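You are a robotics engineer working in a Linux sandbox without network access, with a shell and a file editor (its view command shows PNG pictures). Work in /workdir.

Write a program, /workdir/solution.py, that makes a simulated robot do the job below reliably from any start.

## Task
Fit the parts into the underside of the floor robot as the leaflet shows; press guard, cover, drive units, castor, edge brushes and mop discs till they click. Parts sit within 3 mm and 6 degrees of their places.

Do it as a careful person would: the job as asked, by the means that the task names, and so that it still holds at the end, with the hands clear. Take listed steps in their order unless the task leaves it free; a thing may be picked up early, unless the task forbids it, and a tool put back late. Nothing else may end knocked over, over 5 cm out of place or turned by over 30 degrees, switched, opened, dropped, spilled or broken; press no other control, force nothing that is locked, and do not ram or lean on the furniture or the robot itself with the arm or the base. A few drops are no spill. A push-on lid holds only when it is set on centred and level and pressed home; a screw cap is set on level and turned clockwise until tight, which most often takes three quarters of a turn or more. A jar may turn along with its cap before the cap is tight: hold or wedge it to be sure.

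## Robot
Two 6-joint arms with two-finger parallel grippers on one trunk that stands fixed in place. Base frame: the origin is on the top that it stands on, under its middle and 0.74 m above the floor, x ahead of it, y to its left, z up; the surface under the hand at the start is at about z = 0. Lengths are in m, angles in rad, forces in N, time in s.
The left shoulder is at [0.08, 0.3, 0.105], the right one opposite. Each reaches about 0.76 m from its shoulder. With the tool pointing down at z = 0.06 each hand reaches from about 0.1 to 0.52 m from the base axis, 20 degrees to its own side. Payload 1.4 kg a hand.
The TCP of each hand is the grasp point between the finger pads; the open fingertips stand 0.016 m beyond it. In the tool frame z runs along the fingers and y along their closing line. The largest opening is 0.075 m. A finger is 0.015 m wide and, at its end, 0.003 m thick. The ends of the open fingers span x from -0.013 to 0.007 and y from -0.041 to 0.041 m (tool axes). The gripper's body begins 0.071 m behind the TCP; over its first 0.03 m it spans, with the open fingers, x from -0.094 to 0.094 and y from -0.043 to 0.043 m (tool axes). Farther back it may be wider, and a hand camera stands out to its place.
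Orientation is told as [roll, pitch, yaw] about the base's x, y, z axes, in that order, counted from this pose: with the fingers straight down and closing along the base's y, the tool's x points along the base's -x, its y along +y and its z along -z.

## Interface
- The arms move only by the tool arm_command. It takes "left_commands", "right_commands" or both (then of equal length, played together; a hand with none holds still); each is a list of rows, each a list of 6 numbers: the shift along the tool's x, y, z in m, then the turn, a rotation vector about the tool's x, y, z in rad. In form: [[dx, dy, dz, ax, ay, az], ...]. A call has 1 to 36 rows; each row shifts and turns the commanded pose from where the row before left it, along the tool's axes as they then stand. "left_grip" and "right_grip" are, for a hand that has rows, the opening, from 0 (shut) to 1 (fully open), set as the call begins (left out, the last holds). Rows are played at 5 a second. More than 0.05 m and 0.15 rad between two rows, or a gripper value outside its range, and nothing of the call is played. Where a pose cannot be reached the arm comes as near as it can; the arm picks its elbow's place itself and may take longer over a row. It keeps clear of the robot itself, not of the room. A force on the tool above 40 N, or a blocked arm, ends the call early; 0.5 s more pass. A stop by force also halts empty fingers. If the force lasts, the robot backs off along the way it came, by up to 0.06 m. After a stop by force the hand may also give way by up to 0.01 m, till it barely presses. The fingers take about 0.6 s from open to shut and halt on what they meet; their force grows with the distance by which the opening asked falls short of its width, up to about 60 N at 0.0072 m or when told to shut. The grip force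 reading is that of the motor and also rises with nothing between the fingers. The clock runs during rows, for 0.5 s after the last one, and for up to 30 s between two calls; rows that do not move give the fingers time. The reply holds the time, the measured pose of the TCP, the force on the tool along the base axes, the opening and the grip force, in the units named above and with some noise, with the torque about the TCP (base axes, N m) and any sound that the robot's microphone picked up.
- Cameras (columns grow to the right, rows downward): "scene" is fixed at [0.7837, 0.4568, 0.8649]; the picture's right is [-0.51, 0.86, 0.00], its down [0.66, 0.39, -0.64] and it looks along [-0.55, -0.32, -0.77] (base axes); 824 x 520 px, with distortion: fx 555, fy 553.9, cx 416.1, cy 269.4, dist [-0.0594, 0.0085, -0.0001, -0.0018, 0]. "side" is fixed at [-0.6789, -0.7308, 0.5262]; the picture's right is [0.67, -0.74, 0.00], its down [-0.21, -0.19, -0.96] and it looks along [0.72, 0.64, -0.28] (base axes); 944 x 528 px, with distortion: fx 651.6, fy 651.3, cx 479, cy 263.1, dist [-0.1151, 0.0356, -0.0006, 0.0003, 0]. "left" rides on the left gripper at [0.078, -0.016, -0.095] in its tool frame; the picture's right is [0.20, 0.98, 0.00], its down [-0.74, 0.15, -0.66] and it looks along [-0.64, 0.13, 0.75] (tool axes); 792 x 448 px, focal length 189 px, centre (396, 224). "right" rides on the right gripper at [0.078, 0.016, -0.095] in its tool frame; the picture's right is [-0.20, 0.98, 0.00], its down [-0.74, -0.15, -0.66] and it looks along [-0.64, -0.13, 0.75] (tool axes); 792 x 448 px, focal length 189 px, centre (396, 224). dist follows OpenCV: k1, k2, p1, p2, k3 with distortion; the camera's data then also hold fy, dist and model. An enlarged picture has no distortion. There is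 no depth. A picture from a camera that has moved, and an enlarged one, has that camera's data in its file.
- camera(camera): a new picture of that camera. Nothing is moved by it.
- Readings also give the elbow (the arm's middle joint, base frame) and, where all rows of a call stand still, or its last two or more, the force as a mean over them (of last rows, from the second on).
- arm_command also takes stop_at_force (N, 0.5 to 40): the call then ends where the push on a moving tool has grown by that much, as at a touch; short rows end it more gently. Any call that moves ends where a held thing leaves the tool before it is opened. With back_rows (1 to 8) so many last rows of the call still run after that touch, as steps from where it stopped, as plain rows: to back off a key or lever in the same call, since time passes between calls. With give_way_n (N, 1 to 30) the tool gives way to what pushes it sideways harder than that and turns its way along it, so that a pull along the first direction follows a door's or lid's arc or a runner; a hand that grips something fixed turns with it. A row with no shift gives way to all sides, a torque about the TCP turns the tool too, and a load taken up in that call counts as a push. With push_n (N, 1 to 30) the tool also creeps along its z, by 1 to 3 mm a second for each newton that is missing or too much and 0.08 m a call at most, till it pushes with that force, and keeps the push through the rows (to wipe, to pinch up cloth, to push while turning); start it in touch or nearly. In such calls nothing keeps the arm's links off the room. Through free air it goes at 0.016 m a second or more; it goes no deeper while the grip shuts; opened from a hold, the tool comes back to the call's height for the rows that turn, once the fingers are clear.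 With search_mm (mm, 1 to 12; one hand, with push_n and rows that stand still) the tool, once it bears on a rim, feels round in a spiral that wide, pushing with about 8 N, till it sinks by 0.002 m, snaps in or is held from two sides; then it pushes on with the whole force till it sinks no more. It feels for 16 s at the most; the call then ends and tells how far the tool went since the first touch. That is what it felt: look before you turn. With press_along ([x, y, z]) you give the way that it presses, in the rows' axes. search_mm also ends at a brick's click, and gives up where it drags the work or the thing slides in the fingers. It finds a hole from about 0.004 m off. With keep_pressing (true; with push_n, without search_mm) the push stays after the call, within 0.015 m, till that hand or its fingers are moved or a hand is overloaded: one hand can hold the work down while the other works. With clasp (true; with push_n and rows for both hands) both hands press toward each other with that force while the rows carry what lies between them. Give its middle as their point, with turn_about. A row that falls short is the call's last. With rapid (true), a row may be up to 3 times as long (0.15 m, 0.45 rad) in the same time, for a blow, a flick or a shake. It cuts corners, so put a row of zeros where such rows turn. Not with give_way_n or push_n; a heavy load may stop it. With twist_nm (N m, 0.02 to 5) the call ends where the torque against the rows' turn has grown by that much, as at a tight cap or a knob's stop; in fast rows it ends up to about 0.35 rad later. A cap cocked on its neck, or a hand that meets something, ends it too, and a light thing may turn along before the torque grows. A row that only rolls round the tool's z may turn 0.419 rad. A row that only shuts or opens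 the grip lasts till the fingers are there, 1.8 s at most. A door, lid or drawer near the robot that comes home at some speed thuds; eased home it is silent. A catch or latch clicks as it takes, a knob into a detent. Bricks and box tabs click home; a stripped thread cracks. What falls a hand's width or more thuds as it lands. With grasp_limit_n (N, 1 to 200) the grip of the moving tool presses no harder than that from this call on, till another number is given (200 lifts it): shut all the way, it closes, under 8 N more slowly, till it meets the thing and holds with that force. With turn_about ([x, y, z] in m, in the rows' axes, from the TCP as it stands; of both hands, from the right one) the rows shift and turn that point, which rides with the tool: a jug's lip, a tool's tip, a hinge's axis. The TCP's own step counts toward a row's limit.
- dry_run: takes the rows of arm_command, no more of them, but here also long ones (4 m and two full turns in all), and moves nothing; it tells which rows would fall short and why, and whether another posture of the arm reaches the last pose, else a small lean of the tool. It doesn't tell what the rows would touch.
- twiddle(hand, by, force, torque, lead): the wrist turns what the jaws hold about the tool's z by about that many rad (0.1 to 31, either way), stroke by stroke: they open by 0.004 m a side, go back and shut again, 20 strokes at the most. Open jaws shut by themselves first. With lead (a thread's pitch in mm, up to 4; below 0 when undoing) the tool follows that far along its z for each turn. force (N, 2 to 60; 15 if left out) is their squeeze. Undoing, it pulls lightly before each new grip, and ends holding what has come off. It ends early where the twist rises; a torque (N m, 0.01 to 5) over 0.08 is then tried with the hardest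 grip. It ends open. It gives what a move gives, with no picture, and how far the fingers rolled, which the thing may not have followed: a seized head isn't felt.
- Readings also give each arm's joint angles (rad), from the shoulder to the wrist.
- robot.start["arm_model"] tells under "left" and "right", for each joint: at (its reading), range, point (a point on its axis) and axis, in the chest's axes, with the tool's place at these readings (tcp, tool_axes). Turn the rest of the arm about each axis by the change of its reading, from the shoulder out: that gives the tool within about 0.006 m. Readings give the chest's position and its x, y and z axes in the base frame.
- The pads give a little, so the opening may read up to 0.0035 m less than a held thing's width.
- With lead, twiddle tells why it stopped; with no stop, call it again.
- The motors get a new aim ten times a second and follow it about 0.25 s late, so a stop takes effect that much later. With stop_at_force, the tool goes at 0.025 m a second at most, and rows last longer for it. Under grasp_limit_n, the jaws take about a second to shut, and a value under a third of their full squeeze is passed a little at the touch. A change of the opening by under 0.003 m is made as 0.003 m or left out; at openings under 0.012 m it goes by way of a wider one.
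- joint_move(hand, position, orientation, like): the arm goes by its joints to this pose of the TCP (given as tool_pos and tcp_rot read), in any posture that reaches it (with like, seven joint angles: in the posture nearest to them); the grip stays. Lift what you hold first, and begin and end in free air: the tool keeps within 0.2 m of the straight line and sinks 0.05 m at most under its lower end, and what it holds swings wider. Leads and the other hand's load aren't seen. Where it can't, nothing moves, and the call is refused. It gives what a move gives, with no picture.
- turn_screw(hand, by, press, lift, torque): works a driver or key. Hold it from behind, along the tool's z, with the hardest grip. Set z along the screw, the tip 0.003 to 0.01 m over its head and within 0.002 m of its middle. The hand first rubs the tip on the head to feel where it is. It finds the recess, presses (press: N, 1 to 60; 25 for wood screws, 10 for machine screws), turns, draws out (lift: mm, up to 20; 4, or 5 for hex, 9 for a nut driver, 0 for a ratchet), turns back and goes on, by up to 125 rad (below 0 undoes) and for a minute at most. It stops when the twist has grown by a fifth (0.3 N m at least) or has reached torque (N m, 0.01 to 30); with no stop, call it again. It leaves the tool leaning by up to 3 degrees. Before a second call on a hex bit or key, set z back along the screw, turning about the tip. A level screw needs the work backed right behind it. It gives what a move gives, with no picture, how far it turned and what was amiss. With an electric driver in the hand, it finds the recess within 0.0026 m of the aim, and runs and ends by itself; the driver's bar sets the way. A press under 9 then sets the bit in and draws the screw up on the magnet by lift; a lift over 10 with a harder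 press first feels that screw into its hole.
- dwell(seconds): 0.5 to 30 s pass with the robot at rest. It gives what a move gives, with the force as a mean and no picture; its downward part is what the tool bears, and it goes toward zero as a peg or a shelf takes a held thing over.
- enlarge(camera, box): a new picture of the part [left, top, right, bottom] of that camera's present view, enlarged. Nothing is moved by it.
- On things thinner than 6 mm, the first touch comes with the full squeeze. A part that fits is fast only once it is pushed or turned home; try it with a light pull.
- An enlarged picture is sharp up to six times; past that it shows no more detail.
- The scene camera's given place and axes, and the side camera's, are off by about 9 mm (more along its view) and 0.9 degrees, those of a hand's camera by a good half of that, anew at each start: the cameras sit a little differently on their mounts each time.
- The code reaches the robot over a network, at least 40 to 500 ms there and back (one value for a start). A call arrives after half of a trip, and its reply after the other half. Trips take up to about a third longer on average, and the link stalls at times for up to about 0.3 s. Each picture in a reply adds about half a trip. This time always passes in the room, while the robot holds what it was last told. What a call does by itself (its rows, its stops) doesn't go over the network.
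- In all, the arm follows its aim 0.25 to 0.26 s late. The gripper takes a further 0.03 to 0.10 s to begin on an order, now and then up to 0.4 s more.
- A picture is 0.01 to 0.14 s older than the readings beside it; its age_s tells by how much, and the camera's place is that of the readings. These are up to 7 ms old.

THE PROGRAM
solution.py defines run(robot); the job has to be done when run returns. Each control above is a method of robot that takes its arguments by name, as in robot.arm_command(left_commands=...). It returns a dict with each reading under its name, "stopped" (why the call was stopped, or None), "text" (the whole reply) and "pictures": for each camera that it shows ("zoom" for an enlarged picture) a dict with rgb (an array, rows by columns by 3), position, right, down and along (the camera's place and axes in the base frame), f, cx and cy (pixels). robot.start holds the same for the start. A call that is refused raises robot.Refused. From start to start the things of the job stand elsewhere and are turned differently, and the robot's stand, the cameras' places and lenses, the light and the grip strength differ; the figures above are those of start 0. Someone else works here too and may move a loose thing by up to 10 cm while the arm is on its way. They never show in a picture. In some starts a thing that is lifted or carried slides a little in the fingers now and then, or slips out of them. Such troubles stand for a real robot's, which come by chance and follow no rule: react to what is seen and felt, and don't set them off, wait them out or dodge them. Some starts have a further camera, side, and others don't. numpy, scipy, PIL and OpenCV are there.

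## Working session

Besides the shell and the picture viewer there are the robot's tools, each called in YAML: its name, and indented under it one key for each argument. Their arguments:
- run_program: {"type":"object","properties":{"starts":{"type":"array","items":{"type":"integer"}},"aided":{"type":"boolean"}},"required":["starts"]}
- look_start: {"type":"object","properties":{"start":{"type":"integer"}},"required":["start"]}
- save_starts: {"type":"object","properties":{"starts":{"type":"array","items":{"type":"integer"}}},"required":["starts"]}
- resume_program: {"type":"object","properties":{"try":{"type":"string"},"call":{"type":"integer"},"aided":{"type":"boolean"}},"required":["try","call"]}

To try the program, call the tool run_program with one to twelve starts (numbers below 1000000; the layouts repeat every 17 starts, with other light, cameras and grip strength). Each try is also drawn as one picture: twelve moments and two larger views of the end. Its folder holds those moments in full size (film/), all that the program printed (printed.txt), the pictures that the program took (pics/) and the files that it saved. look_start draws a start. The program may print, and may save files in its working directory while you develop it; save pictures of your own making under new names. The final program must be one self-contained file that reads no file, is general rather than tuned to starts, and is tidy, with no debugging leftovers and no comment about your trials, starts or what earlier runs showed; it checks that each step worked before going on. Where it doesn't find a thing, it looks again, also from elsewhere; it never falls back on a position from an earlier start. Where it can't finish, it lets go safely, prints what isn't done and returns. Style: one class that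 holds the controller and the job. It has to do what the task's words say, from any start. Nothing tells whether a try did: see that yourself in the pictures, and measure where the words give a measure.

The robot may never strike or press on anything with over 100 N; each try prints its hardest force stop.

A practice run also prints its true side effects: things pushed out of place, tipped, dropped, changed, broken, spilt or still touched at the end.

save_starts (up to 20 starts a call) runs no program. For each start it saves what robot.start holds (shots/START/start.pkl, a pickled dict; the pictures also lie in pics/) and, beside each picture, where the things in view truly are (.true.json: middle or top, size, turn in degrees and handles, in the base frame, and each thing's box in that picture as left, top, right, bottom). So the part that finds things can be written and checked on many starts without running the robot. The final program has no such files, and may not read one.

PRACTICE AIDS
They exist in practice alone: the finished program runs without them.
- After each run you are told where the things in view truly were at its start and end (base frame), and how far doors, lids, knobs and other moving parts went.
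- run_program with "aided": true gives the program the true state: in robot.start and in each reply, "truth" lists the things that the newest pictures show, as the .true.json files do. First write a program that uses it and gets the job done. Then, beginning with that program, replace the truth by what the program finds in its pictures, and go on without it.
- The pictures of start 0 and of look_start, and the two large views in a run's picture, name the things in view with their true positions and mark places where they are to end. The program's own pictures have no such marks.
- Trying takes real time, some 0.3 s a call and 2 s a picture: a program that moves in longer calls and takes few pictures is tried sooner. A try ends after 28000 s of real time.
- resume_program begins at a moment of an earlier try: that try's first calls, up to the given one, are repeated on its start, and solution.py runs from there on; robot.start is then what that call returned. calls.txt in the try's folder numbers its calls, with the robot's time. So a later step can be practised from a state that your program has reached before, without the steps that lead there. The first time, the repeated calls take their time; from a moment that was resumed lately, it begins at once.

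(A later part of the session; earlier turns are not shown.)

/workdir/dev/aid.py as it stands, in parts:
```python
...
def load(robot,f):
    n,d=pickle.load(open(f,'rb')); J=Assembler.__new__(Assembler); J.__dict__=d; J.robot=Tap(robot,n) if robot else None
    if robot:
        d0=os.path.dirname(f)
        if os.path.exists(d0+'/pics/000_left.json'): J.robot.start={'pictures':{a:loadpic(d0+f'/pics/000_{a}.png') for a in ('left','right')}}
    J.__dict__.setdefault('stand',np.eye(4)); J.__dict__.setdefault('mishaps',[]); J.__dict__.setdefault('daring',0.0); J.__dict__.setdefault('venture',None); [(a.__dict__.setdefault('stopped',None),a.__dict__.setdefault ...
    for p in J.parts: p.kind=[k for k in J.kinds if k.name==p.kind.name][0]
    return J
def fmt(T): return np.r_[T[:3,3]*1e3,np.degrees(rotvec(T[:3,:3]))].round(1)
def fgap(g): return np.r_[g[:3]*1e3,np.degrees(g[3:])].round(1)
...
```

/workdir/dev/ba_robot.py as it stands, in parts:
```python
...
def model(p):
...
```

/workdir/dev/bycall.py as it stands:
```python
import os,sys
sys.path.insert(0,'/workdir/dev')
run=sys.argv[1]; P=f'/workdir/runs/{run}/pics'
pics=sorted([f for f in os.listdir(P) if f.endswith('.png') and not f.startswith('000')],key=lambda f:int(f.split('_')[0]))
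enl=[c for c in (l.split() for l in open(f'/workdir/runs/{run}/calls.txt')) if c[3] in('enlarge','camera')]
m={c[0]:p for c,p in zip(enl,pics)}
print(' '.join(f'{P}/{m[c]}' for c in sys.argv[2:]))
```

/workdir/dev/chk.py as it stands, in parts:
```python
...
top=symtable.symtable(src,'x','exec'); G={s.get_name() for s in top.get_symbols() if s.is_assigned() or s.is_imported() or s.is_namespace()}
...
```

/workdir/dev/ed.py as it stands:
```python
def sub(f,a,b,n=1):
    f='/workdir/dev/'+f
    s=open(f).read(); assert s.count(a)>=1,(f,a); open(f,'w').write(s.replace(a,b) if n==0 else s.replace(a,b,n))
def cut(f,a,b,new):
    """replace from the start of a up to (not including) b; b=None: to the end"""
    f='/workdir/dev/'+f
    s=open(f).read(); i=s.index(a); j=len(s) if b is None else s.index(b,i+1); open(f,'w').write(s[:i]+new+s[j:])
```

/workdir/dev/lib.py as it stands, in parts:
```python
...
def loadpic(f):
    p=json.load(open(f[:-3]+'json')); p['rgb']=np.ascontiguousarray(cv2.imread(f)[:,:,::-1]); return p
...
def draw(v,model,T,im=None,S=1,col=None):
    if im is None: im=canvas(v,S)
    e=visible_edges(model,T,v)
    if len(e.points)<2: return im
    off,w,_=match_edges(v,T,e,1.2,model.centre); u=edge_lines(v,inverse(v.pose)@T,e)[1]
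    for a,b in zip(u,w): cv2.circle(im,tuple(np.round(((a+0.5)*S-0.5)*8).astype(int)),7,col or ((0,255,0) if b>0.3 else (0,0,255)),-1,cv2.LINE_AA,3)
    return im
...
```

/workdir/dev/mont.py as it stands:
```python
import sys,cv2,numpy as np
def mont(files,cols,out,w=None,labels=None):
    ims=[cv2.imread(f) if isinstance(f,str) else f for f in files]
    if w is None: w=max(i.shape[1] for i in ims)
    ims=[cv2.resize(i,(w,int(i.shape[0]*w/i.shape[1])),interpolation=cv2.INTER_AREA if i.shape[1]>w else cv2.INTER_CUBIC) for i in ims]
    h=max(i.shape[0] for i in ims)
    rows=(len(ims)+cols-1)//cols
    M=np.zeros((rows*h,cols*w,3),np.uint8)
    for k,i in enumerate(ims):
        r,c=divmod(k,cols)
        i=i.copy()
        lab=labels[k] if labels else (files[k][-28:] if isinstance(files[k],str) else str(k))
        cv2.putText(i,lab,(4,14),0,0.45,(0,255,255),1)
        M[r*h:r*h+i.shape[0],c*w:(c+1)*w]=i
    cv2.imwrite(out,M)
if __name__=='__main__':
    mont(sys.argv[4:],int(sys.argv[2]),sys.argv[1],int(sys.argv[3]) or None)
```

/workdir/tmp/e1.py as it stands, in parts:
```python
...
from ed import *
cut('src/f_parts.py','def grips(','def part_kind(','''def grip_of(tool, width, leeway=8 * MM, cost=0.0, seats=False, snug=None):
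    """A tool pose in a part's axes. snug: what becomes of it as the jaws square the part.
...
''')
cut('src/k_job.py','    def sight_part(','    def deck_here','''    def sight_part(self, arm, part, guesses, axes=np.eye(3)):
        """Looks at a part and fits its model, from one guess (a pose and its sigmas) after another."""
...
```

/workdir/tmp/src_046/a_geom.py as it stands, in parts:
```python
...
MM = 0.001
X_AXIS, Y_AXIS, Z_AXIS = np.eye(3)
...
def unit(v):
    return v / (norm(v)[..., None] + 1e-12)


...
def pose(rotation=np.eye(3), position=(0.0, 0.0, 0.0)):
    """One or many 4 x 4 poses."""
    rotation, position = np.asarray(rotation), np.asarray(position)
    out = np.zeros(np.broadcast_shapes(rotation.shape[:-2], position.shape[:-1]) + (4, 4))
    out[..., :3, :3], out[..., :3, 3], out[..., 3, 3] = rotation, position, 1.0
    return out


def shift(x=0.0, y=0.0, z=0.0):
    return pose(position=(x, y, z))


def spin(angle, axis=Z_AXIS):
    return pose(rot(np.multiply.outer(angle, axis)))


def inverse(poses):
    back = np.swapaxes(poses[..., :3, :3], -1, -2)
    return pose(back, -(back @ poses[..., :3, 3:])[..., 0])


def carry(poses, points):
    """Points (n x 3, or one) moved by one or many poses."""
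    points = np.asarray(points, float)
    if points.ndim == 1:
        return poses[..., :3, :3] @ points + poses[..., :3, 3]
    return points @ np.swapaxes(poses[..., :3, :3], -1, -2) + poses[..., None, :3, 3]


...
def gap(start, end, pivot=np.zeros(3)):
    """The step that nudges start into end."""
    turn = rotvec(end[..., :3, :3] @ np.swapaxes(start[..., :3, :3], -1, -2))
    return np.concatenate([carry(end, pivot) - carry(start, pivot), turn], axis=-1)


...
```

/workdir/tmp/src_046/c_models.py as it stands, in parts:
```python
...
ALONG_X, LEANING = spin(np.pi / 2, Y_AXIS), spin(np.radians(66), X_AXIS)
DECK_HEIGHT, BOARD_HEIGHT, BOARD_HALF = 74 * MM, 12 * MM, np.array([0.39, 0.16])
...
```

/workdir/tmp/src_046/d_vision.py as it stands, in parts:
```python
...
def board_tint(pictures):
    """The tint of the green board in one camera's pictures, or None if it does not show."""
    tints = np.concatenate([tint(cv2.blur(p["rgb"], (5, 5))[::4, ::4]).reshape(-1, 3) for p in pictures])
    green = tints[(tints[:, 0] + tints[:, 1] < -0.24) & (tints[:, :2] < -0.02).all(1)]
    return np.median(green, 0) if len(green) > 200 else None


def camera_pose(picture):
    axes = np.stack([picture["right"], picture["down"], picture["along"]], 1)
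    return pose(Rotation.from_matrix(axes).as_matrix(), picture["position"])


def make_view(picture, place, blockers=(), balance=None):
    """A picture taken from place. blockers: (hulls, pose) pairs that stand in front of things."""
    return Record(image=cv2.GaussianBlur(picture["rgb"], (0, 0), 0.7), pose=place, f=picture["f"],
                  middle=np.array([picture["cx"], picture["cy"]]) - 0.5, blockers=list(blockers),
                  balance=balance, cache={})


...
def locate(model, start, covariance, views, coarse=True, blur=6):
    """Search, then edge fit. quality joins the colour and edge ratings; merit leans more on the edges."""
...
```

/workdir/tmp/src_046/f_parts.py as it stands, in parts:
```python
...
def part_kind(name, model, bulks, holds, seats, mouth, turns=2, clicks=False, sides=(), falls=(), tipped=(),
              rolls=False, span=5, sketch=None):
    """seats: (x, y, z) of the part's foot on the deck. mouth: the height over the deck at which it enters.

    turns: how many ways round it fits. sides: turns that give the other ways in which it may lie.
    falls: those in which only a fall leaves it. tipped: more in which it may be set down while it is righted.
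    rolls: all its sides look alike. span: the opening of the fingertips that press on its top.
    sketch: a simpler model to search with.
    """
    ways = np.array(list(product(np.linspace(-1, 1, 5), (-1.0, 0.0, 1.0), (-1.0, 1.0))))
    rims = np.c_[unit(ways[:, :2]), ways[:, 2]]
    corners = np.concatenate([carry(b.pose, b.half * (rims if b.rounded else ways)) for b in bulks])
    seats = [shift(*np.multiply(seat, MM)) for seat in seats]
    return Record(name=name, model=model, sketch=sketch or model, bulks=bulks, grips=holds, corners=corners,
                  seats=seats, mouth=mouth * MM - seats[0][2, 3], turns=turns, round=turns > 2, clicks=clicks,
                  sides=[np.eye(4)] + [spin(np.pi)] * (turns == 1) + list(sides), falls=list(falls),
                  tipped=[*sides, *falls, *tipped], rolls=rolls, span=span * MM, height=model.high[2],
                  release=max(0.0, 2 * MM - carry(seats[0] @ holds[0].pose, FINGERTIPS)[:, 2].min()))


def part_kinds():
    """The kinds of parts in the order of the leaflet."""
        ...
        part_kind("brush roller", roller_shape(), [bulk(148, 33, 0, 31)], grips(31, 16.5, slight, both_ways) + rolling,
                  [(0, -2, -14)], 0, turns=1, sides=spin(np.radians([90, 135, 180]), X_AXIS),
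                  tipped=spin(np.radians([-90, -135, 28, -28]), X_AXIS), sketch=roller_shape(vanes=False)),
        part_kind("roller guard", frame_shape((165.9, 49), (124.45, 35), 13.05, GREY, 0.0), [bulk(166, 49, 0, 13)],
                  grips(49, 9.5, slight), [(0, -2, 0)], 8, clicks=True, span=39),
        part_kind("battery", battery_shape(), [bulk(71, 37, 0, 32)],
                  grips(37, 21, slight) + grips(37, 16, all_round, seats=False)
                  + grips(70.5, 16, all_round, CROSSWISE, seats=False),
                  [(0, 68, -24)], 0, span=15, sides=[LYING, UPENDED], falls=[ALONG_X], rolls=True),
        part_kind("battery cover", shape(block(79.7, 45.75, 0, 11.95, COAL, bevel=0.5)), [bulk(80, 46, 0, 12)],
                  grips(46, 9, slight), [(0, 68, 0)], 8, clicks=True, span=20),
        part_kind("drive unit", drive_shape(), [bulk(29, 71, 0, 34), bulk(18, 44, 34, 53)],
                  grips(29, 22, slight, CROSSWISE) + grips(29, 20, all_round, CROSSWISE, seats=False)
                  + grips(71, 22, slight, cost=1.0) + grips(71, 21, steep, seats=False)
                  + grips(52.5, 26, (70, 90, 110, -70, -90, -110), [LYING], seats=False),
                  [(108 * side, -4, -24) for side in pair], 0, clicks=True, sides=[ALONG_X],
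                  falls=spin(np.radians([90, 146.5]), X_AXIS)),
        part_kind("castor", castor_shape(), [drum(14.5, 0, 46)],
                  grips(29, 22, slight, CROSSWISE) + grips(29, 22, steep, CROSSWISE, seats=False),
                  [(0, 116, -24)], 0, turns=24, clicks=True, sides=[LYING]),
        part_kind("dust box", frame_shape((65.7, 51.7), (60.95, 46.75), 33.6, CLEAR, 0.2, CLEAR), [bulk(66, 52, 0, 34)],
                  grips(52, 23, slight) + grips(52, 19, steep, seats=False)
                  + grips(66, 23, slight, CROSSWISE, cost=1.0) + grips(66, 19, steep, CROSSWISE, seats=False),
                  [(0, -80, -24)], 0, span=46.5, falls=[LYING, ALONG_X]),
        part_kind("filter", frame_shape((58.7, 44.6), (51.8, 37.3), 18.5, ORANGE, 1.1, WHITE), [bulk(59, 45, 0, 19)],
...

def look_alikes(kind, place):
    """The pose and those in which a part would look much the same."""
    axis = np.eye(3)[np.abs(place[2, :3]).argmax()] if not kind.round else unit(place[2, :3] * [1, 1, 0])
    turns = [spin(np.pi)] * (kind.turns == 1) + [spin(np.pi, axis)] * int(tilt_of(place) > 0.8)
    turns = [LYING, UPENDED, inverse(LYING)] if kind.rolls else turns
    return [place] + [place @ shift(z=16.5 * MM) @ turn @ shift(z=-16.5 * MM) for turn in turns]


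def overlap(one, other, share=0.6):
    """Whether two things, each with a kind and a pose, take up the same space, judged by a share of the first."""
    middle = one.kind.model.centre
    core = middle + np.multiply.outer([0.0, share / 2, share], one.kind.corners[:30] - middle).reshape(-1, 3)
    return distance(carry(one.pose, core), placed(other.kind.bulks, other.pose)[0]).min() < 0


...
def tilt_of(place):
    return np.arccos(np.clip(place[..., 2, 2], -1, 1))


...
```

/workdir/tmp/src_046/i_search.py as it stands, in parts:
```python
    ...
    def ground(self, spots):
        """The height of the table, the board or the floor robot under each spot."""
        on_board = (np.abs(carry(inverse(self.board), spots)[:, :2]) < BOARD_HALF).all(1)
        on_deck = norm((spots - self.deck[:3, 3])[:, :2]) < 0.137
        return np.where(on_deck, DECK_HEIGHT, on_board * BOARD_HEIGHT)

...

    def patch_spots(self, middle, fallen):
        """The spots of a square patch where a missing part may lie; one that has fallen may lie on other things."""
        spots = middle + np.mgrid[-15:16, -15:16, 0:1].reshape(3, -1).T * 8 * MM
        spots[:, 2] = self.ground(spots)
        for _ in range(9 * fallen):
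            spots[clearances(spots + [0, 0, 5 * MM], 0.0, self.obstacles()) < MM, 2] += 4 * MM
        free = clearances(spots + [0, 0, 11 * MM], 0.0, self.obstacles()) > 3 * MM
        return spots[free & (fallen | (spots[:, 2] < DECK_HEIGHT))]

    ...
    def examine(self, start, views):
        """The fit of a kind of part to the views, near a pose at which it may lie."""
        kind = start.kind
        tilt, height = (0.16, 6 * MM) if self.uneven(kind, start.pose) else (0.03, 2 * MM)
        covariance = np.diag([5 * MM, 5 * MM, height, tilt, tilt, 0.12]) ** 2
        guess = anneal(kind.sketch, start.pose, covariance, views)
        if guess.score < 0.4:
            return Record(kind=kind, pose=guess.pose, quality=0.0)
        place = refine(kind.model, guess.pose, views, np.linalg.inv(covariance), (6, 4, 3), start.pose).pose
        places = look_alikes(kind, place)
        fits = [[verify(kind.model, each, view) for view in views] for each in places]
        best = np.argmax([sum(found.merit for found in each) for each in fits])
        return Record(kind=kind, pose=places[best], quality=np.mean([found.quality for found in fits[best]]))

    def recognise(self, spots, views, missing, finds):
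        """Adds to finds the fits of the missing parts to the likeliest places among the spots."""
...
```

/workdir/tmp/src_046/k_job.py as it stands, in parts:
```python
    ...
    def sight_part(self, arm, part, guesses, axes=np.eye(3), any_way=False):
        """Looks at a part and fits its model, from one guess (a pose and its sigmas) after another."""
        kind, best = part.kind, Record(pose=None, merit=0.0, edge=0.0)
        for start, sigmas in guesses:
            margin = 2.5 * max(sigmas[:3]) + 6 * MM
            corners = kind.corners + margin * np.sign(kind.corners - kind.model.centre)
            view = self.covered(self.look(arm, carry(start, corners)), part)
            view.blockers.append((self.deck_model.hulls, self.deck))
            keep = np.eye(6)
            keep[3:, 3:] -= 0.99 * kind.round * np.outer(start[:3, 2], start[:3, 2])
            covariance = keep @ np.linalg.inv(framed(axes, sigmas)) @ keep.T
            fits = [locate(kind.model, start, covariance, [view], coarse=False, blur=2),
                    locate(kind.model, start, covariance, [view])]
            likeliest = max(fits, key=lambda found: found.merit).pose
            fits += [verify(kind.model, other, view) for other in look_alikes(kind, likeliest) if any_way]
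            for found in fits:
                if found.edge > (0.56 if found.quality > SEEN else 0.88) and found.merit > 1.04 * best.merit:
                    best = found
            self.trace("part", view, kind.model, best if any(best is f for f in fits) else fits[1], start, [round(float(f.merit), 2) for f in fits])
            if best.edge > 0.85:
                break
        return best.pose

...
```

```bash
cd /workdir && awk '$1>405 && $1<496' runs/046_start352/calls.txt | awk '{printf "%s:%s:%s ", $1,int($2),substr($4,1,3)}'; echo; cat dev/src/h_look.py
```

```text
406:1149:arm 407:1151:arm 408:1151:enl 409:1152:enl 410:1165:arm 411:1167:arm 412:1169:arm 413:1169:enl 414:1171:arm 415:1173:arm 416:1173:enl 417:1176:arm 418:1177:arm 419:1179:arm 420:1182:arm 421:1182:enl 422:1189:arm 423:1195:arm 424:1197:arm 425:1197:enl 426:1199:arm 427:1201:arm 428:1202:arm 429:1203:arm 430:1205:arm 431:1207:arm 432:1209:arm 433:1212:arm 434:1218:arm 435:1219:joi 436:1226:arm 437:1227:arm 438:1228:enl 439:1228:enl 440:1229:enl 441:1232:arm 442:1239:arm 443:1240:joi 444:1245:arm 445:1246:arm 446:1247:enl 447:1247:enl 448:1252:arm 449:1252:enl 450:1255:arm 451:1256:enl 452:1276:arm 453:1278:arm 454:1278:enl 455:1279:enl 456:1280:enl 457:1282:arm 458:1284:arm 459:1285:arm 460:1285:enl 461:1286:enl 462:1287:enl 463:1289:arm 464:1291:arm 465:1293:arm 466:1297:arm 467:1304:arm 468:1306:arm 469:1306:enl 470:1307:enl 471:1327:arm 472:1328:joi 473:1336:arm 474:1337:arm 475:1340:arm 476:1340:enl 477:1341:enl 478:1342:enl 479:1360:arm 480:1363:arm 481:1363:enl 482:1364:enl 483:1364:enl 484:1382:arm 485:1382:enl 486:1383:enl 487:1384:enl 488:1386:arm 489:1388:arm 490:1388:enl 491:1389:enl 492:1389:enl 493:1392:arm 494:1394:arm 495:1402:arm 

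    # -------------------------------------------------------- looking

    def look(self, arm, points):
        """The hand camera's enlarged view of the points."""
        given, place = self.robot.start["pictures"][arm.name], true_camera(arm, arm.q)
        local = carry(inverse(place), points)
        spots = local[:, :2] / np.maximum(local[:, 2:], 0.02) * given["f"] + [given["cx"], given["cy"]]
        size = np.array(given["rgb"].shape[1::-1], float)
        low, high = np.clip(spots.min(0), 0, size), np.clip(spots.max(0), 0, size)
        extent = size * np.clip(((high - low) / size).max(), 0.18, 1.0)
        corner = np.clip((low + high - extent) / 2, 0, size - extent)
        reply = self.robot.enlarge(camera=arm.name, box=np.r_[corner, corner + extent].round().astype(int).tolist())
        self.listen(reply)
        picture = reply["pictures"]["zoom"]
        if arm.balance is None:
            arm.balance = board_tint([picture, given])
        if arm.balance is None:
            raise RuntimeError(f"the {arm.name} camera does not show the board")
        return make_view(picture, place, [(hand_shape(arm.opening).hulls, true_tool(arm, arm.q))], arm.balance)

    def covered(self, view, without=None):
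        """The same view with the known parts, but for one, as things that block the sight."""
        parts = [(p.kind.model.hulls, p.pose) for p in self.parts if p is not without and p.pose is not None]
        return altered(view, blockers=view.blockers + parts)

    def viewpoints(self, arm, points, best_distance, unlike):
        """The best free posture, if any, unlike those given, from which the camera sees the points."""
        q = arm.postures
        tools = true_tool(arm, q)
        cameras = tools @ mount(arm)
        local = carry(inverse(cameras), points)
        slopes = local[..., :2] / np.maximum(local[..., 2:], 0.01)
        seen = (np.abs(slopes[..., 0]) < 1.5) & (np.abs(slopes[..., 1]) < 1.1)
        in_tool = carry(inverse(tools), points)
        seen &= ~hidden(in_tool.reshape(-1, 3), mount(arm)[:3, 3], hand_shape(arm.opening).hulls).reshape(seen.shape)
        sight = cameras[:, :3, 3] - points.mean(0)
        cost = (4 * (1 - seen.mean(1)) + 2 * np.abs(np.log(norm(sight) / best_distance))
                + 2.5 * (1 - unit(sight)[:, 2]) + 0.3 * norm(slopes.mean(1)))
        cost += 2 * sum(np.exp(-(norm((q - other) * [2, 2, 2, 1.5, 1.5, 0.7]) / 1.2) ** 2) for other in unlike)
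        order = np.argsort(cost)[:400]
        order = order[seen[order].mean(1) >= 0.6]
        return q[order[self.room(arm, q[order], self.obstacles(arm)) > 28 * MM][:1]] if len(order) else []

    # -------------------------------------------------------- the floor robot and the arms' errors

    def view_from_elsewhere(self, arm, points, distance, unlike):
        """A view of the points from a posture unlike those given, to which it is added."""
        self.take_over(arm)
        for q in self.viewpoints(arm, points, distance, unlike):
            unlike.append(q)
            self.travel(arm, q, FULL_OPENING)
            return self.look(arm, (points[:, None] + circle(0.045, sides=8)).reshape(-1, 3))
        raise RuntimeError(f"the {arm.name} camera cannot get a view there")

    def search_deck(self, arm, view, spots):
        """The best fit of the floor robot to a view: first of its round outline, then at every yaw."""
        disc, fits, grid = disc_shape(), [Record(quality=0.0)], np.diag([5 * MM] * 2 + [0] * 4) ** 2
        discs = [anneal(disc, start, self.deck_doubt(arm, start[:3, 3]) + grid, [view], 5)
                 for start, _ in prospects(disc, np.eye(4)[None], spots, [view], 10 * MM, 6)]
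        for best in sorted(discs, key=lambda found: -found.score)[:2]:
            turned = best.pose @ spin(np.radians(np.arange(0, 360, 4)))
            scores = rate_edges(self.deck_model, best.pose, turned, [view], 3 * MM)
            peaks = np.flatnonzero((scores >= np.roll(scores, 1)) & (scores >= np.roll(scores, -1)))
            fits += [locate(self.deck_model, turned[k], np.diag([8 * MM] * 3 + [0.03, 0.03, 0.05]) ** 2, [view])
                     for k in peaks[np.argsort(-scores[peaks])[:3]]]
        return max(fits, key=lambda found: found.quality)

    def deck_doubt(self, arm, middle):
        """The covariance of where the floor robot seems to be, for what is unknown of the arm's errors."""
        jacobian = camera_jacobian(arm, arm.q, middle)
        return 2 * jacobian @ arm.covariance @ jacobian.T + np.diag([1.5 * MM] * 3 + [0.006] * 3) ** 2

    def find_floor_robot(self):
        area = np.array(list(product(np.arange(0.15, 0.56, 0.01), np.arange(-0.42, 0.43, 0.01), [DECK_HEIGHT])))
        tried = {arm.name: [] for arm in self.arms}
        for arm in 4 * self.arms[::1 if self.deck is None or self.deck[1, 3] > 0 else -1]:
            spots = area[area[:, 1] * arm.side > -0.1]
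            with suppress(RuntimeError):
                view = self.view_from_elsewhere(arm, spots[::47], 0.35, tried[arm.name])
                found = self.search_deck(arm, view, spots)
                self.trace("robot", view, self.deck_model, found, getattr(found, "pose", None))
                if found.quality > 0.45 and found.count > 120:
                    return self.move_deck(found.pose)
        raise RuntimeError("the floor robot was not found")

    def move_deck(self, place):
        """Takes note of where the floor robot is, with all that lies in it."""
        place = level(place, DECK_HEIGHT)
        for part in self.parts:
            if part.pose is not None and norm(part.pose[:2, 3] - self.deck[:2, 3]) < 0.135 and part.pose[2, 3] > 0.04:
                part.pose = place @ inverse(self.deck) @ part.pose
        self.deck = place

    def fit_board(self, views):
        """The best fit to the views of a board that lies about centred under the floor robot."""
        model, offsets = board_shape(), pose(position=np.mgrid[-5:6, -5:6, 0:1].reshape(3, -1).T * 0.01)
        turned = shift(*self.deck[:2, 3]) @ spin(np.radians(np.arange(-180, 0, 3)))
        scores = np.prod([rate(model, place, offsets @ place, views, 6 * MM) for place in turned], 1)
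        doubt = np.diag([0.012, 0.012, 0.001, 0.003, 0.003, 0.03]) ** 2
        return max((locate(model, offsets[scores[k].argmax()] @ turned[k], doubt, views)
                    for k in np.argsort(-scores.max(1))[:3]), key=lambda found: found.quality)

    def find_board(self):
        """Finds the board under the floor robot and the leaflet behind it."""
        tried, views = [], []
        half = np.array(list(product((-0.16, 0, 0.18), (0.1, 0.25, 0.4), [-0.06])))
        for _ in range(4):
            for arm in self.arms[::-1]:
                points = self.deck[:3, 3] + half * [1, arm.side, 1]
                with suppress(RuntimeError):
                    views.append(self.view_from_elsewhere(arm, points, 0.38, tried))
                    views[-1].blockers.append((self.deck_model.hulls, self.deck))
            board = self.fit_board(views)
            behind = level(board.pose, 0) @ shift(y=0.174)
            doubt = np.linalg.inv(framed(behind[:3, :3], [0.02, 0.008, 0.002, 0.01, 0.005, 0.025]))
            leaflet = locate(leaflet_shape(), behind, doubt, views)
            for view in views: self.trace("board", view, board_shape(), board, board.pose); self.trace("leaflet", view, leaflet_shape(), leaflet, behind)
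            if board.support > 0.45 and leaflet.support > 0.35:
                break
        self.board, self.leaflet = level(board.pose, 0), level(leaflet.pose, 0)

    def sight_deck(self, arm):
        """Looks at the floor robot and, if it is made out, learns the arm's errors from that."""
        covariance = self.deck_doubt(arm, carry(self.deck, self.deck_model.centre))
        margin = 2 * np.sqrt(np.trace(covariance[:3, :3]))
        view = self.look(arm, carry(self.deck, circle(0.145 + margin)))
        found = locate(self.deck_model, self.deck, covariance, [view])
        if found.quality < 0.5 and margin > 0.02:
            found = self.search_deck(arm, view, self.deck[:3, 3] + np.mgrid[-8:9, -8:9, 0:1].reshape(3, -1).T * 0.01)
        if found.quality < 0.45 or found.count < 120:
            return False
        camera = self.deck @ inverse(found.pose) @ view.pose
        lever = np.eye(6)
        lever[:3, 3:] = cross(camera[:3, 3] - carry(self.deck, self.deck_model.centre), np.eye(3))
        lever[:3, 3:] = -lever[:3, 3:].T
        scatter = lever @ np.linalg.inv(found.information) @ lever.T * 4 + np.diag([0.6 * MM] * 3 + [0.0025] * 3) ** 2
        arm.sightings.append(Record(q=arm.q, camera=camera, weight=np.linalg.cholesky(np.linalg.inv(scatter)).T))
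        calibrate(arm)
        return True

    def learn_arm(self, arm, wanted=9):
        self.take_over(arm)
        points = carry(self.deck, np.vstack([circle(0.12, sides=12), circle(0.06, sides=6)]))
        tried = []
        while len(arm.sightings) < wanted and len(tried) < 2 * wanted:
            for q in self.viewpoints(arm, points, 0.25, tried):
                self.travel(arm, q, FULL_OPENING)
                self.sight_deck(arm)
            tried.append(arm.q)
        if len(arm.sightings) < 4:
            raise RuntimeError(f"the {arm.name} camera does not make out the floor robot")

    def prepare(self):
        for arm in self.arms:
            self.anchor(arm)
            self.play(arm, arm.q + np.outer(np.linspace(0.25, 1, 4), [0, -0.25, 0.1, -0.1, 0, 0]))
            self.travel(arm, arm.rest)
        self.find_floor_robot()
        for arm in sorted(self.arms, key=lambda arm: -norm(arm.q - arm.rest)):
            self.learn_arm(arm)
        left, right = (arm.errors[6:8] for arm in self.arms)
        self.stand = shift(0.06) @ shift(*(left + right) / 2) @ spin((right[0] - left[0]) / 0.6) @ shift(-0.06)
        self.find_board()
```

```bash
cd /workdir && python dev/mont.py tmp/m.png 4 400 $(python dev/bycall.py 046_start352 408 413 421 425 438 440 446 447 449 451 454 460 )
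```

```text
(no output)
```

View /workdir/tmp/m.png

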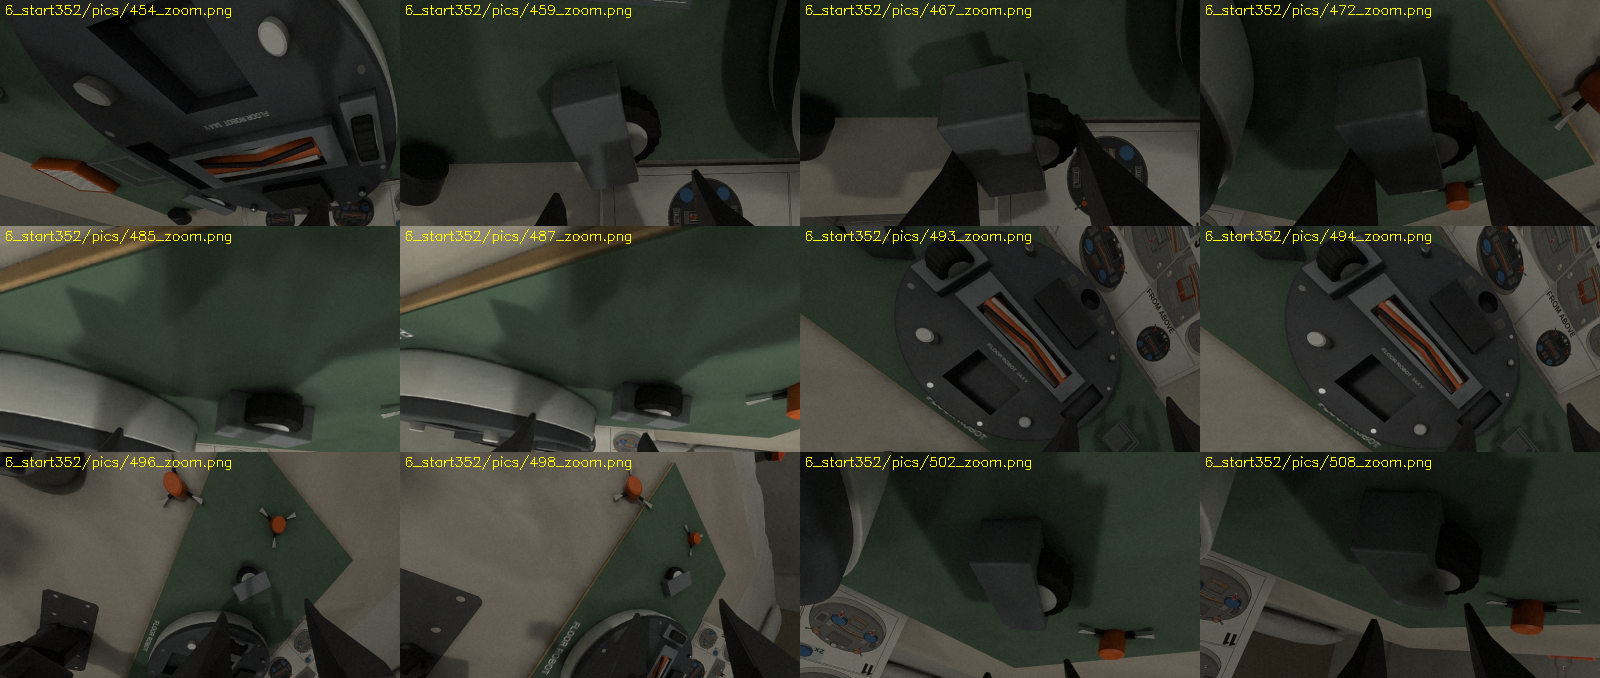

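```bash
cd /workdir/dev && ls -d ../runs/04[035]_start* | while read d; do n=${d##*start}; [ $((n%17)) = 12 ] && echo $d $(ls $d/c*.pkl | wc -l); done; cat lib.py | head -40; cat > t5.py <<'E'
from aid import *
run='/workdir/runs/046_start352/pics/'
J=load(None,sorted(glob.glob('/workdir/runs/040_start284/c*.pkl'),key=lambda f:int(f.split('/c')[-1][:-4]))[0])
J.deck=shift(0.343,-0.23,DECK_HEIGHT)@spin(-np.pi/2); J.board=shift(.335,-.23)@spin(-np.pi/2); J.leaflet=J.board@shift(y=.174)
bal=board_tint([loadpic(run+'000_left.png'),loadpic(run+'496_zoom.png')])
views=[]
for n in (496,498):
    p=loadpic(run+f'{n}_zoom.png'); v=make_view(p,camera_pose(p),[],bal)
    f=locate(J.deck_model,J.deck,np.diag([.015]*3+[.05]*3)**2,[v]); print(n,f.quality,f.edge,fgap(gap(J.deck,f.pose)))
    v.pose=J.deck@inverse(f.pose)@v.pose; v.blockers.append((J.deck_model.hulls,J.deck)); views.append(v)
k=J.kinds[4]; part=[p for p in J.parts if p.kind is k][0]
J.parts=[part]; part.pose=None; part.last=shift(.33,0,.02)
spots=J.patch_spots(np.array([.33,0,0]),True); finds=[]
J.recognise(spots,views,[part],finds)
ims=[]
for f in finds:
    print(fmt(f.pose),'up',f.pose[2,:3].round(2),round(f.quality,2))
    for v in views: ims.append(draw(v,k.model,f.pose))
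pickle.dump((bal,finds),open('/workdir/tmp/f.pkl','wb'))
E
python t5.py
```

```text
../runs/040_start284 24
import os
os.environ['OPENBLAS_NUM_THREADS']='1'
import glob,os
_d=os.path.dirname(os.path.abspath(__file__))
_src=''.join(open(_f).read() for _f in sorted(glob.glob(_d+'/src/*.py')))
import hashlib; _f=f'{_d}/../tmp/all_{hashlib.md5(_src.encode()).hexdigest()[:6]}.py'
if not os.path.exists(_f): open(_f,'w').write(_src)
exec(compile(_src,_f,'exec'))
import json,pickle,time
from mont import mont
np.set_printoptions(precision=2,suppress=True,linewidth=200)
def loadpic(f):
    p=json.load(open(f[:-3]+'json')); p['rgb']=np.ascontiguousarray(cv2.imread(f)[:,:,::-1]); return p
def canvas(v,S=1): return cv2.resize(np.clip((v.image[:,:,::-1]/255.)**0.75*330,0,255).astype(np.uint8),None,fx=S,fy=S,interpolation=cv2.INTER_CUBIC)
def draw(v,model,T,im=None,S=1,col=None):
    if im is None: im=canvas(v,S)
    e=visible_edges(model,T,v)
    if len(e.points)<2: return im
    off,w,_=match_edges(v,T,e,1.2,model.centre); u=edge_lines(v,inverse(v.pose)@T,e)[1]
    for a,b in zip(u,w): cv2.circle(im,tuple(np.round(((a+0.5)*S-0.5)*8).astype(int)),7,col or ((0,255,0) if b>0.3 else (0,0,255)),-1,cv2.LINE_AA,3)
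    return im
def bundle(build,par,free,obs,blurs=(4,3,2,2,1.5,1.5,1,1,1),prior=None,reg=1.0):
    """obs: records with view, T (pose), optional key; refines shared shape params and each pose"""
    par=dict(par)
    for blur in blurs:
        cache={}
        H=np.eye(len(free))*reg; g=np.zeros(len(free))
        for o in obs:
            key=getattr(o,'key',None)
            if key not in cache:
                mk=(lambda p:build(Record(**p))) if key is None else (lambda p:build(Record(**p),key))
                cache[key]=mk(par),[mk({**par,k:par[k]+1e-4}) for k in free]
            m,ms=cache[key]
            P=prior if prior is not None else framed(np.eye(3),[.01]*3+[.1]*3)
            f=refine(m,o.T,[o.view],P,(blur,)); o.T=f.pose; o.q=f.support
            e=visible_edges(m,o.T,o.view,2000)
            if len(e.points)<10: continue
            r,w,Jm=match_edges(o.view,o.T,e,blur,m.centre); w=w*e.weight; o.rms=np.sqrt((w*r*r).sum()/w.sum())
            K=np.stack([((((x.points-m.points)[e.index]+(x.bevel-m.bevel)[e.index,None]*e.outward*e.rim[:,None])/1e-4@o.T[:3,:3].T)*Jm[:,:3]).sum(1) if len(x.points)==len(m.points) else 0*r for x in ms],1)
            A=Jm.T@(w[:,None]*Jm)+P; B=Jm.T@(w[:,None]*K); S=np.linalg.solve(A,B)
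496 0.48929367971198234 0.7110675546653183 [-2.3 -5.2 -4.9  0.4  2.8  0.1]
498 0.3469654517777077 0.5565507210148004 [-7.4  3.5 -8.3  0.1  0.1  0.8]
[ 330.   -21.6   28.6 -110.4   31.3  107.7] up [-1.   -0.01 -0.02] 0.66
```

```bash
cd /workdir/dev && cat > t5.py <<'E'
from aid import *
run='/workdir/runs/046_start352/pics/'
bal,finds=pickle.load(open('/workdir/tmp/f.pkl','rb')); k=part_kinds()[4]; T0=finds[0].pose
ims=[]
for n in (502,508,524,555,566,595,621,845):
    p=loadpic(run+f'{n}_zoom.png'); v=make_view(p,camera_pose(p),[],bal); out=[]
    for name,T in (('side',T0),('r90',T0@shift(z=.0165)@spin(np.pi/2,Y_AXIS)@shift(z=-.0165)),('r-90',T0@shift(z=.0165)@spin(-np.pi/2,Y_AXIS)@shift(z=-.0165)),('r180',T0@shift(z=.0165)@spin(np.pi,Y_AXIS)@shift(z=-.0165))):
        f=locate(k.model,T,np.diag([.008]*3+[.05]*3)**2,[v]); out.append(f'{name} q{f.quality:.2f} e{f.edge:.2f} m{f.merit:.2f}')
        if name=='side': ims.append(draw(v,k.model,f.pose)); cv2.imwrite(f'/workdir/tmp/d{n}.jpg',ims[-1]); g=fgap(gap(T0,f.pose))
    print(n,*out,g,sep=' | ')
E
python t5.py; cd ..; python dev/mont.py tmp/m.png 4 480 tmp/d{502,508,524,555,566,595,621,845}.jpg
```

```text
502 | side q0.70 e0.90 m0.63 | r90 q0.63 e0.75 m0.47 | r-90 q0.45 e0.60 m0.27 | r180 q0.56 e0.79 m0.44 | [-1.7 -1.2 -8.2 -0.8  3.8  1.1]
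508 | side q0.64 e0.89 m0.57 | r90 q0.61 e0.82 m0.50 | r-90 q0.45 e0.69 m0.31 | r180 q0.53 e0.80 m0.43 | [ 0.9 -2.5 -8.3  0.2  3.9  1.3]
524 | side q0.68 e0.88 m0.60 | r90 q0.55 e0.71 m0.39 | r-90 q0.36 e0.63 m0.23 | r180 q0.44 e0.73 m0.32 | [ 9.4  5.9  6.4  2.8  0.7 -4.2]
555 | side q0.58 e0.88 m0.51 | r90 q0.43 e0.61 m0.26 | r-90 q0.28 e0.55 m0.15 | r180 q0.43 e0.78 m0.34 | [ 4.6  1.7  0.4  0.8 -0.3 -3.8]
566 | side q0.68 e0.91 m0.62 | r90 q0.59 e0.71 m0.42 | r-90 q0.38 e0.60 m0.23 | r180 q0.56 e0.86 m0.48 | [ 4.9  3.6  4.1  1.1  3.6 -4. ]
595 | side q0.62 e0.90 m0.56 | r90 q0.59 e0.80 m0.47 | r-90 q0.40 e0.80 m0.32 | r180 q0.51 e0.82 m0.42 | [ 5.   1.9  0.4  0.6  2.3 -4.1]
621 | side q0.75 e0.93 m0.69 | r90 q0.61 e0.70 m0.43 | r-90 q0.56 e0.71 m0.40 | r180 q0.43 e0.61 m0.26 | [11.2  5.7  3.8  1.6  1.2 -3.8]
845 | side q0.76 e0.92 m0.70 | r90 q0.68 e0.80 m0.54 | r-90 q0.38 e0.63 m0.24 | r180 q0.39 e0.59 m0.23 | [ 14.9  -7.1   4.4   2.3   2.2 -11.1]
```

View /workdir/tmp/m.png

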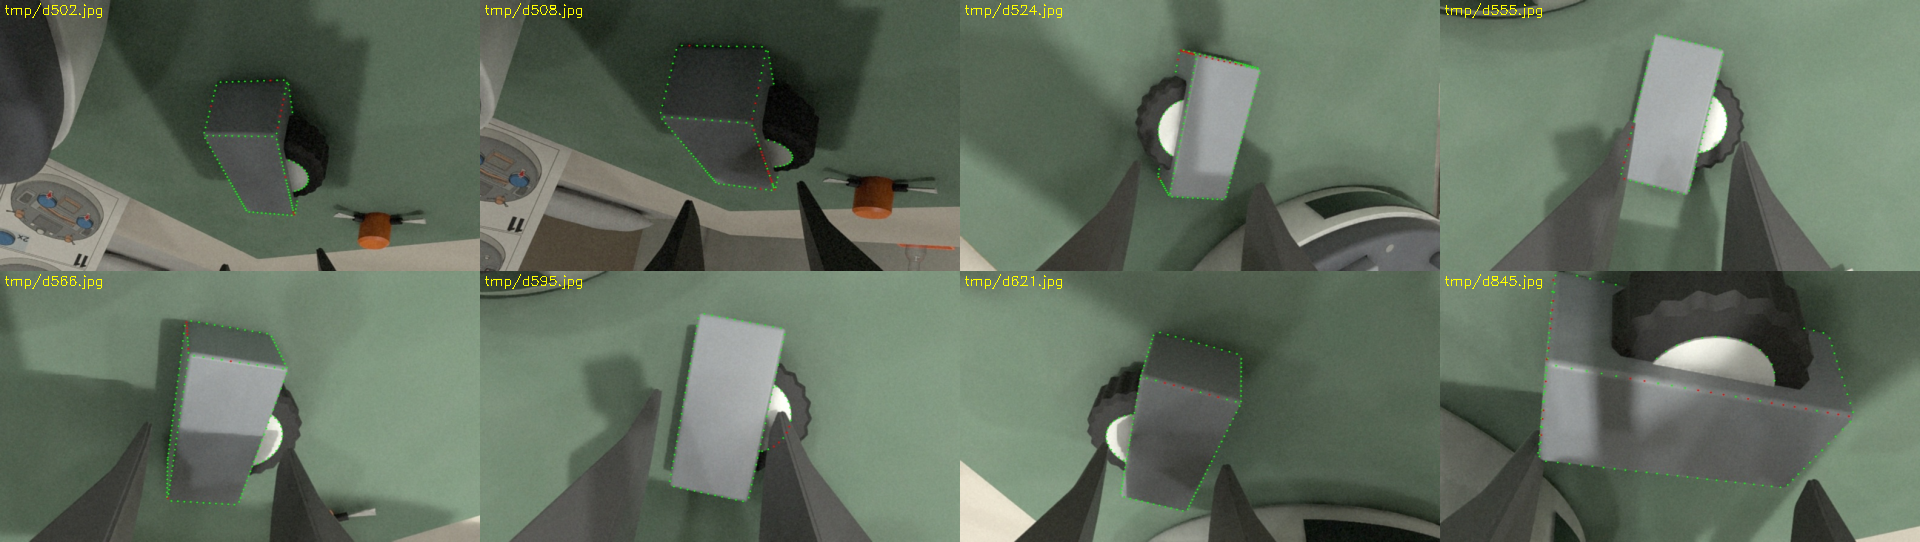

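```bash
cd /workdir/dev && cat ed.py && grep -n "look_alikes\|\.rolls\|rolls" src/*.py && cat > e.py <<'E'
from ed import *
cut('src/f_parts.py','def look_alikes(kind, place):','def overlap(one','')
sub('src/f_parts.py','rolls=False, span=5','rolls=None, span=5')
sub('src/f_parts.py','rolls: all its sides look alike. span: the opening of the fingertips that press on its top.\n    sketch: a simpler model to search with.',
    'rolls: the axis around which its four sides look much alike. sketch: a simpler model to search with.\n    span: the opening of the fingertips that press on its top.')
sub('src/f_parts.py','falls=[ALONG_X], rolls=True)','falls=[ALONG_X], rolls=X_AXIS)')
sub('src/f_parts.py','falls=spin(np.radians([90, 146.5]), X_AXIS)),','falls=spin(np.radians([90, 146.5]), X_AXIS), rolls=Y_AXIS),')
sub('src/i_search.py','    def patch_spots(self','''    def look_alikes(self, kind, place):
        """The pose and those in which a part would look much the same without reaching into what it lies on."""
        axis = np.eye(3)[np.abs(place[2, :3]).argmax()] if not kind.round else unit(place[2, :3] * [1, 1, 0])
        turns = [spin(np.pi)] * (kind.turns == 1) + [spin(np.pi, axis)] * int(tilt_of(place) > 0.8)
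        turns = turns if kind.rolls is None else spin(np.radians([90, 180, 270]), kind.rolls)
        others = [place @ shift(z=16.5 * MM) @ turn @ shift(z=-16.5 * MM) for turn in turns]
        floor = min(self.ground(carry(place, kind.corners)).min(), BOARD_HEIGHT) - 12 * MM
        return [place] + [other for other in others if carry(other, kind.model.corners)[:, 2].min() > floor]

    def patch_spots(self''')
sub('src/i_search.py','places = look_alikes(kind, place)','places = self.look_alikes(kind, place)')
sub('src/k_job.py','for other in look_alikes(kind, likeliest)','for other in self.look_alikes(kind, likeliest)')
E
python e.py && python chk.py && diff -r ../tmp/src_046 src; grep -n "drive unit" ../runs/043_start320/log.txt | head; sed -n '/>>.*drive unit.*grip/,+12p' ../runs/043_start320/log.txt | head -30 | cut -c1-200
```

```text
def sub(f,a,b,n=1):
    f='/workdir/dev/'+f
    s=open(f).read(); assert s.count(a)>=1,(f,a); open(f,'w').write(s.replace(a,b) if n==0 else s.replace(a,b,n))
def cut(f,a,b,new):
    """replace from the start of a up to (not including) b; b=None: to the end"""
    f='/workdir/dev/'+f
    s=open(f).read(); i=s.index(a); j=len(s) if b is None else s.index(b,i+1); open(f,'w').write(s[:i]+new+s[j:])
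src/f_parts.py:56:              rolls=False, span=5, sketch=None):
src/f_parts.py:61:    rolls: all its sides look alike. span: the opening of the fingertips that press on its top.
src/f_parts.py:71:                  tipped=[*sides, *falls, *tipped], rolls=rolls, span=span * MM, height=model.high[2],
src/f_parts.py:91:                  [(0, 68, -24)], 0, span=15, sides=[LYING, UPENDED], falls=[ALONG_X], rolls=True),
src/f_parts.py:131:def look_alikes(kind, place):
src/f_parts.py:135:    turns = [LYING, UPENDED, inverse(LYING)] if kind.rolls else turns
src/i_search.py:46:        places = look_alikes(kind, place)
src/k_job.py:18:            fits += [verify(kind.model, other, view) for other in look_alikes(kind, likeliest) if any_way]
unknown attrs set() unused {'section', 'Assembler', 'misfit'} lines 2070 long 0
diff -r ../tmp/src_046/f_parts.py src/f_parts.py
56c56
<               rolls=False, span=5, sketch=None):
---
>               rolls=None, span=5, sketch=None):
61,62c61,62
<     rolls: all its sides look alike. span: the opening of the fingertips that press on its top.
<     sketch: a simpler model to search with.
---
>     rolls: the axis around which its four sides look much alike. sketch: a simpler model to search with.
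>     span: the opening of the fingertips that press on its top.
91c91
<                   [(0, 68, -24)], 0, span=15, sides=[LYING, UPENDED], falls=[ALONG_X], rolls=True),
---
>                   [(0, 68, -24)], 0, span=15, sides=[LYING, UPENDED], falls=[ALONG_X], rolls=X_AXIS),
99c99
<                   falls=spin(np.radians([90, 146.5]), X_AXIS)),
---
>                   falls=spin(np.radians([90, 146.5]), X_AXIS), rolls=Y_AXIS),
129,136d128
< 
< 
< def look_alikes(kind, place):
<     """The pose and those in which a part would look much the same."""
<     axis = np.eye(3)[np.abs(place[2, :3]).argmax()] if not kind.round else unit(place[2, :3] * [1, 1, 0])
<     turns = [spin(np.pi)] * (kind.turns == 1) + [spin(np.pi, axis)] * int(tilt_of(place) > 0.8)
<     turns = [LYING, UPENDED, inverse(LYING)] if kind.rolls else turns
<     return [place] + [place @ shift(z=16.5 * MM) @ turn @ shift(z=-16.5 * MM) for turn in turns]
diff -r ../tmp/src_046/i_search.py src/i_search.py
16a17,25
>     def look_alikes(self, kind, place):
>         """The pose and those in which a part would look much the same without reaching into what it lies on."""
>         axis = np.eye(3)[np.abs(place[2, :3]).argmax()] if not kind.round else unit(place[2, :3] * [1, 1, 0])
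>         turns = [spin(np.pi)] * (kind.turns == 1) + [spin(np.pi, axis)] * int(tilt_of(place) > 0.8)
>         turns = turns if kind.rolls is None else spin(np.radians([90, 180, 270]), kind.rolls)
>         others = [place @ shift(z=16.5 * MM) @ turn @ shift(z=-16.5 * MM) for turn in turns]
>         floor = min(self.ground(carry(place, kind.corners)).min(), BOARD_HEIGHT) - 12 * MM
>         return [place] + [other for other in others if carry(other, kind.model.corners)[:, 2].min() > floor]
> 
46c55
<         places = look_alikes(kind, place)
---
>         places = self.look_alikes(kind, place)
diff -r ../tmp/src_046/k_job.py src/k_job.py
18c18
<             fits += [verify(kind.model, other, view) for other in look_alikes(kind, likeliest) if any_way]
---
>             fits += [verify(kind.model, other, view) for other in self.look_alikes(kind, likeliest) if any_way]
160:>> 130 found drive unit [ 380. -228.   20.] 102 0.65
161:>> 130 found drive unit [440. -18.   7.] 1 0.64
390:>> 276 drive unit left grip [ -0.   3.   1. -20.  -0.   0.] cost 0.0 total 1.6 from [440. -18.  12.] tilt 0 to seat
466:>> 327 drive unit right grip [ 10.  -0.  -6. 127.   0. 127.] cost 0.0 total 6.1 from [ 380. -228.   20.] tilt 102 to [ 343. -183.   26.] tilt 90
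474:>> 332 drive unit right grip [ 7.  0. -4. 35. 35. 85.] cost 0.4 total 5.4 from [ 375. -226.   25.] tilt 94 to [ 300. -200.   12.] tilt 0
508:>> 358 drive unit right grip [ -0.   5.   1. -30.  -0.   0.] cost 0.0 total 1.9 from [ 300. -200.   12.] tilt 0 to seat
>> 276 drive unit left grip [ -0.   3.   1. -20.  -0.   0.] cost 0.0 total 1.6 from [440. -18.  12.] tilt 0 to seat
277 arm_command left_commands=22 z 146.4 F [-2.8, 3.3, -2.1] op 0.0541 0.0  
278 arm_command left_commands=4 z 106.3 F [-2.1, 0.4, 0.8] op 0.0541 0.1  
279 arm_command left_commands=4 left_grip=0.6 z 105.4 F [-2.0, 1.8, -0.8] op 0.0462 0.0  
280 enlarge camera=left box=[251  32 590 224]  
    part q 0.75 c 0.74 e 0.88 s 0.67 n 149 [-0.7  0.1 -0.7 -0.5  1.4 -0.7] [0.66, 0.68, 0.68]
281 arm_command left_commands=8 z 70.5 F [-0.2, -0.3, 0.8] op 0.0462 0.0  
282 arm_command left_commands=3 z 71.4 F [0.1, -2.0, 0.8] op 0.0462 0.0  
283 arm_command left_commands=3 z 71.5 F [0.4, 0.6, -0.2] op 0.0462 0.1  
284 arm_command left_commands=3 z 71.8 F [0.0, -1.2, 0.2] op 0.0462 0.1  
285 enlarge camera=left box=[259  70 573 248]  
    part q 0.73 c 0.67 e 0.89 s 0.65 n 132 [-0.3 -0.9  0.5 -0.3  0.1  0.2] [0.62, 0.66]
286 arm_command left_commands=7 z 42.3 F [2.8, -2.1, 0.5] op 0.0462 0.0  
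>> 327 drive unit right grip [ 10.  -0.  -6. 127.   0. 127.] cost 0.0 total 6.1 from [ 380. -228.   20.] tilt 102 to [ 343. -183.   26.] tilt 90
328 arm_command left_commands=14 z 269.8 F [-0.2, -0.3, -0.1] op 0.075 0.1  
329 joint_move hand=right z 268.4 F [0.3, -1.0, 1.4] op 0.075 0.1  
330 arm_command right_commands=33 z 70.8 F [-0.4, -1.0, 0.8] op 0.075 0.0  
331 arm_command right_commands=4 right_grip=0.911 z 70.4 F [-0.8, 0.5, 0.9] op 0.068 0.0  
332 enlarge camera=right box=[219  74 519 244]  
    part q 0.69 c 0.60 e 0.89 s 0.66 n 130 [-4.9  1.9  7.4  1.6  9.3  2.3] [0.11, 0.62, 0.61, 0.3]
checkpoint c332 332
>> 332 drive unit right grip [ 7.  0. -4. 35. 35. 85.] cost 0.4 total 5.4 from [ 375. -226.   25.] tilt 94 to [ 300. -200.   12.] tilt 0
333 arm_command right_commands=24 z 105.3 F [0.3, 1.0, 1.1] op 0.068 0.1  
334 arm_command right_commands=4 z 73.6 F [-0.3, -0.5, 0.9] op 0.068 0.1  
335 arm_command right_commands=4 right_grip=1.0 z 73.9 F [1.3, -0.1, 0.3] op 0.075 0.2  
336 enlarge camera=right box=[188   0 554 207]  
>> 358 drive unit right grip [ -0.   5.   1. -30.  -0.   0.] cost 0.0 total 1.9 from [ 300. -200.   12.] tilt 0 to seat
359 arm_command right_commands=22 z 119.3 F [-0.9, -0.7, -1.0] op 0.075 0.1  
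360 arm_command right_commands=8 z 99.8 F [1.0, -0.6, 0.4] op 0.075 0.2  
361 arm_command right_commands=4 right_grip=0.6 z 99.3 F [0.6, -0.3, 0.7] op 0.0455 0.0  
```

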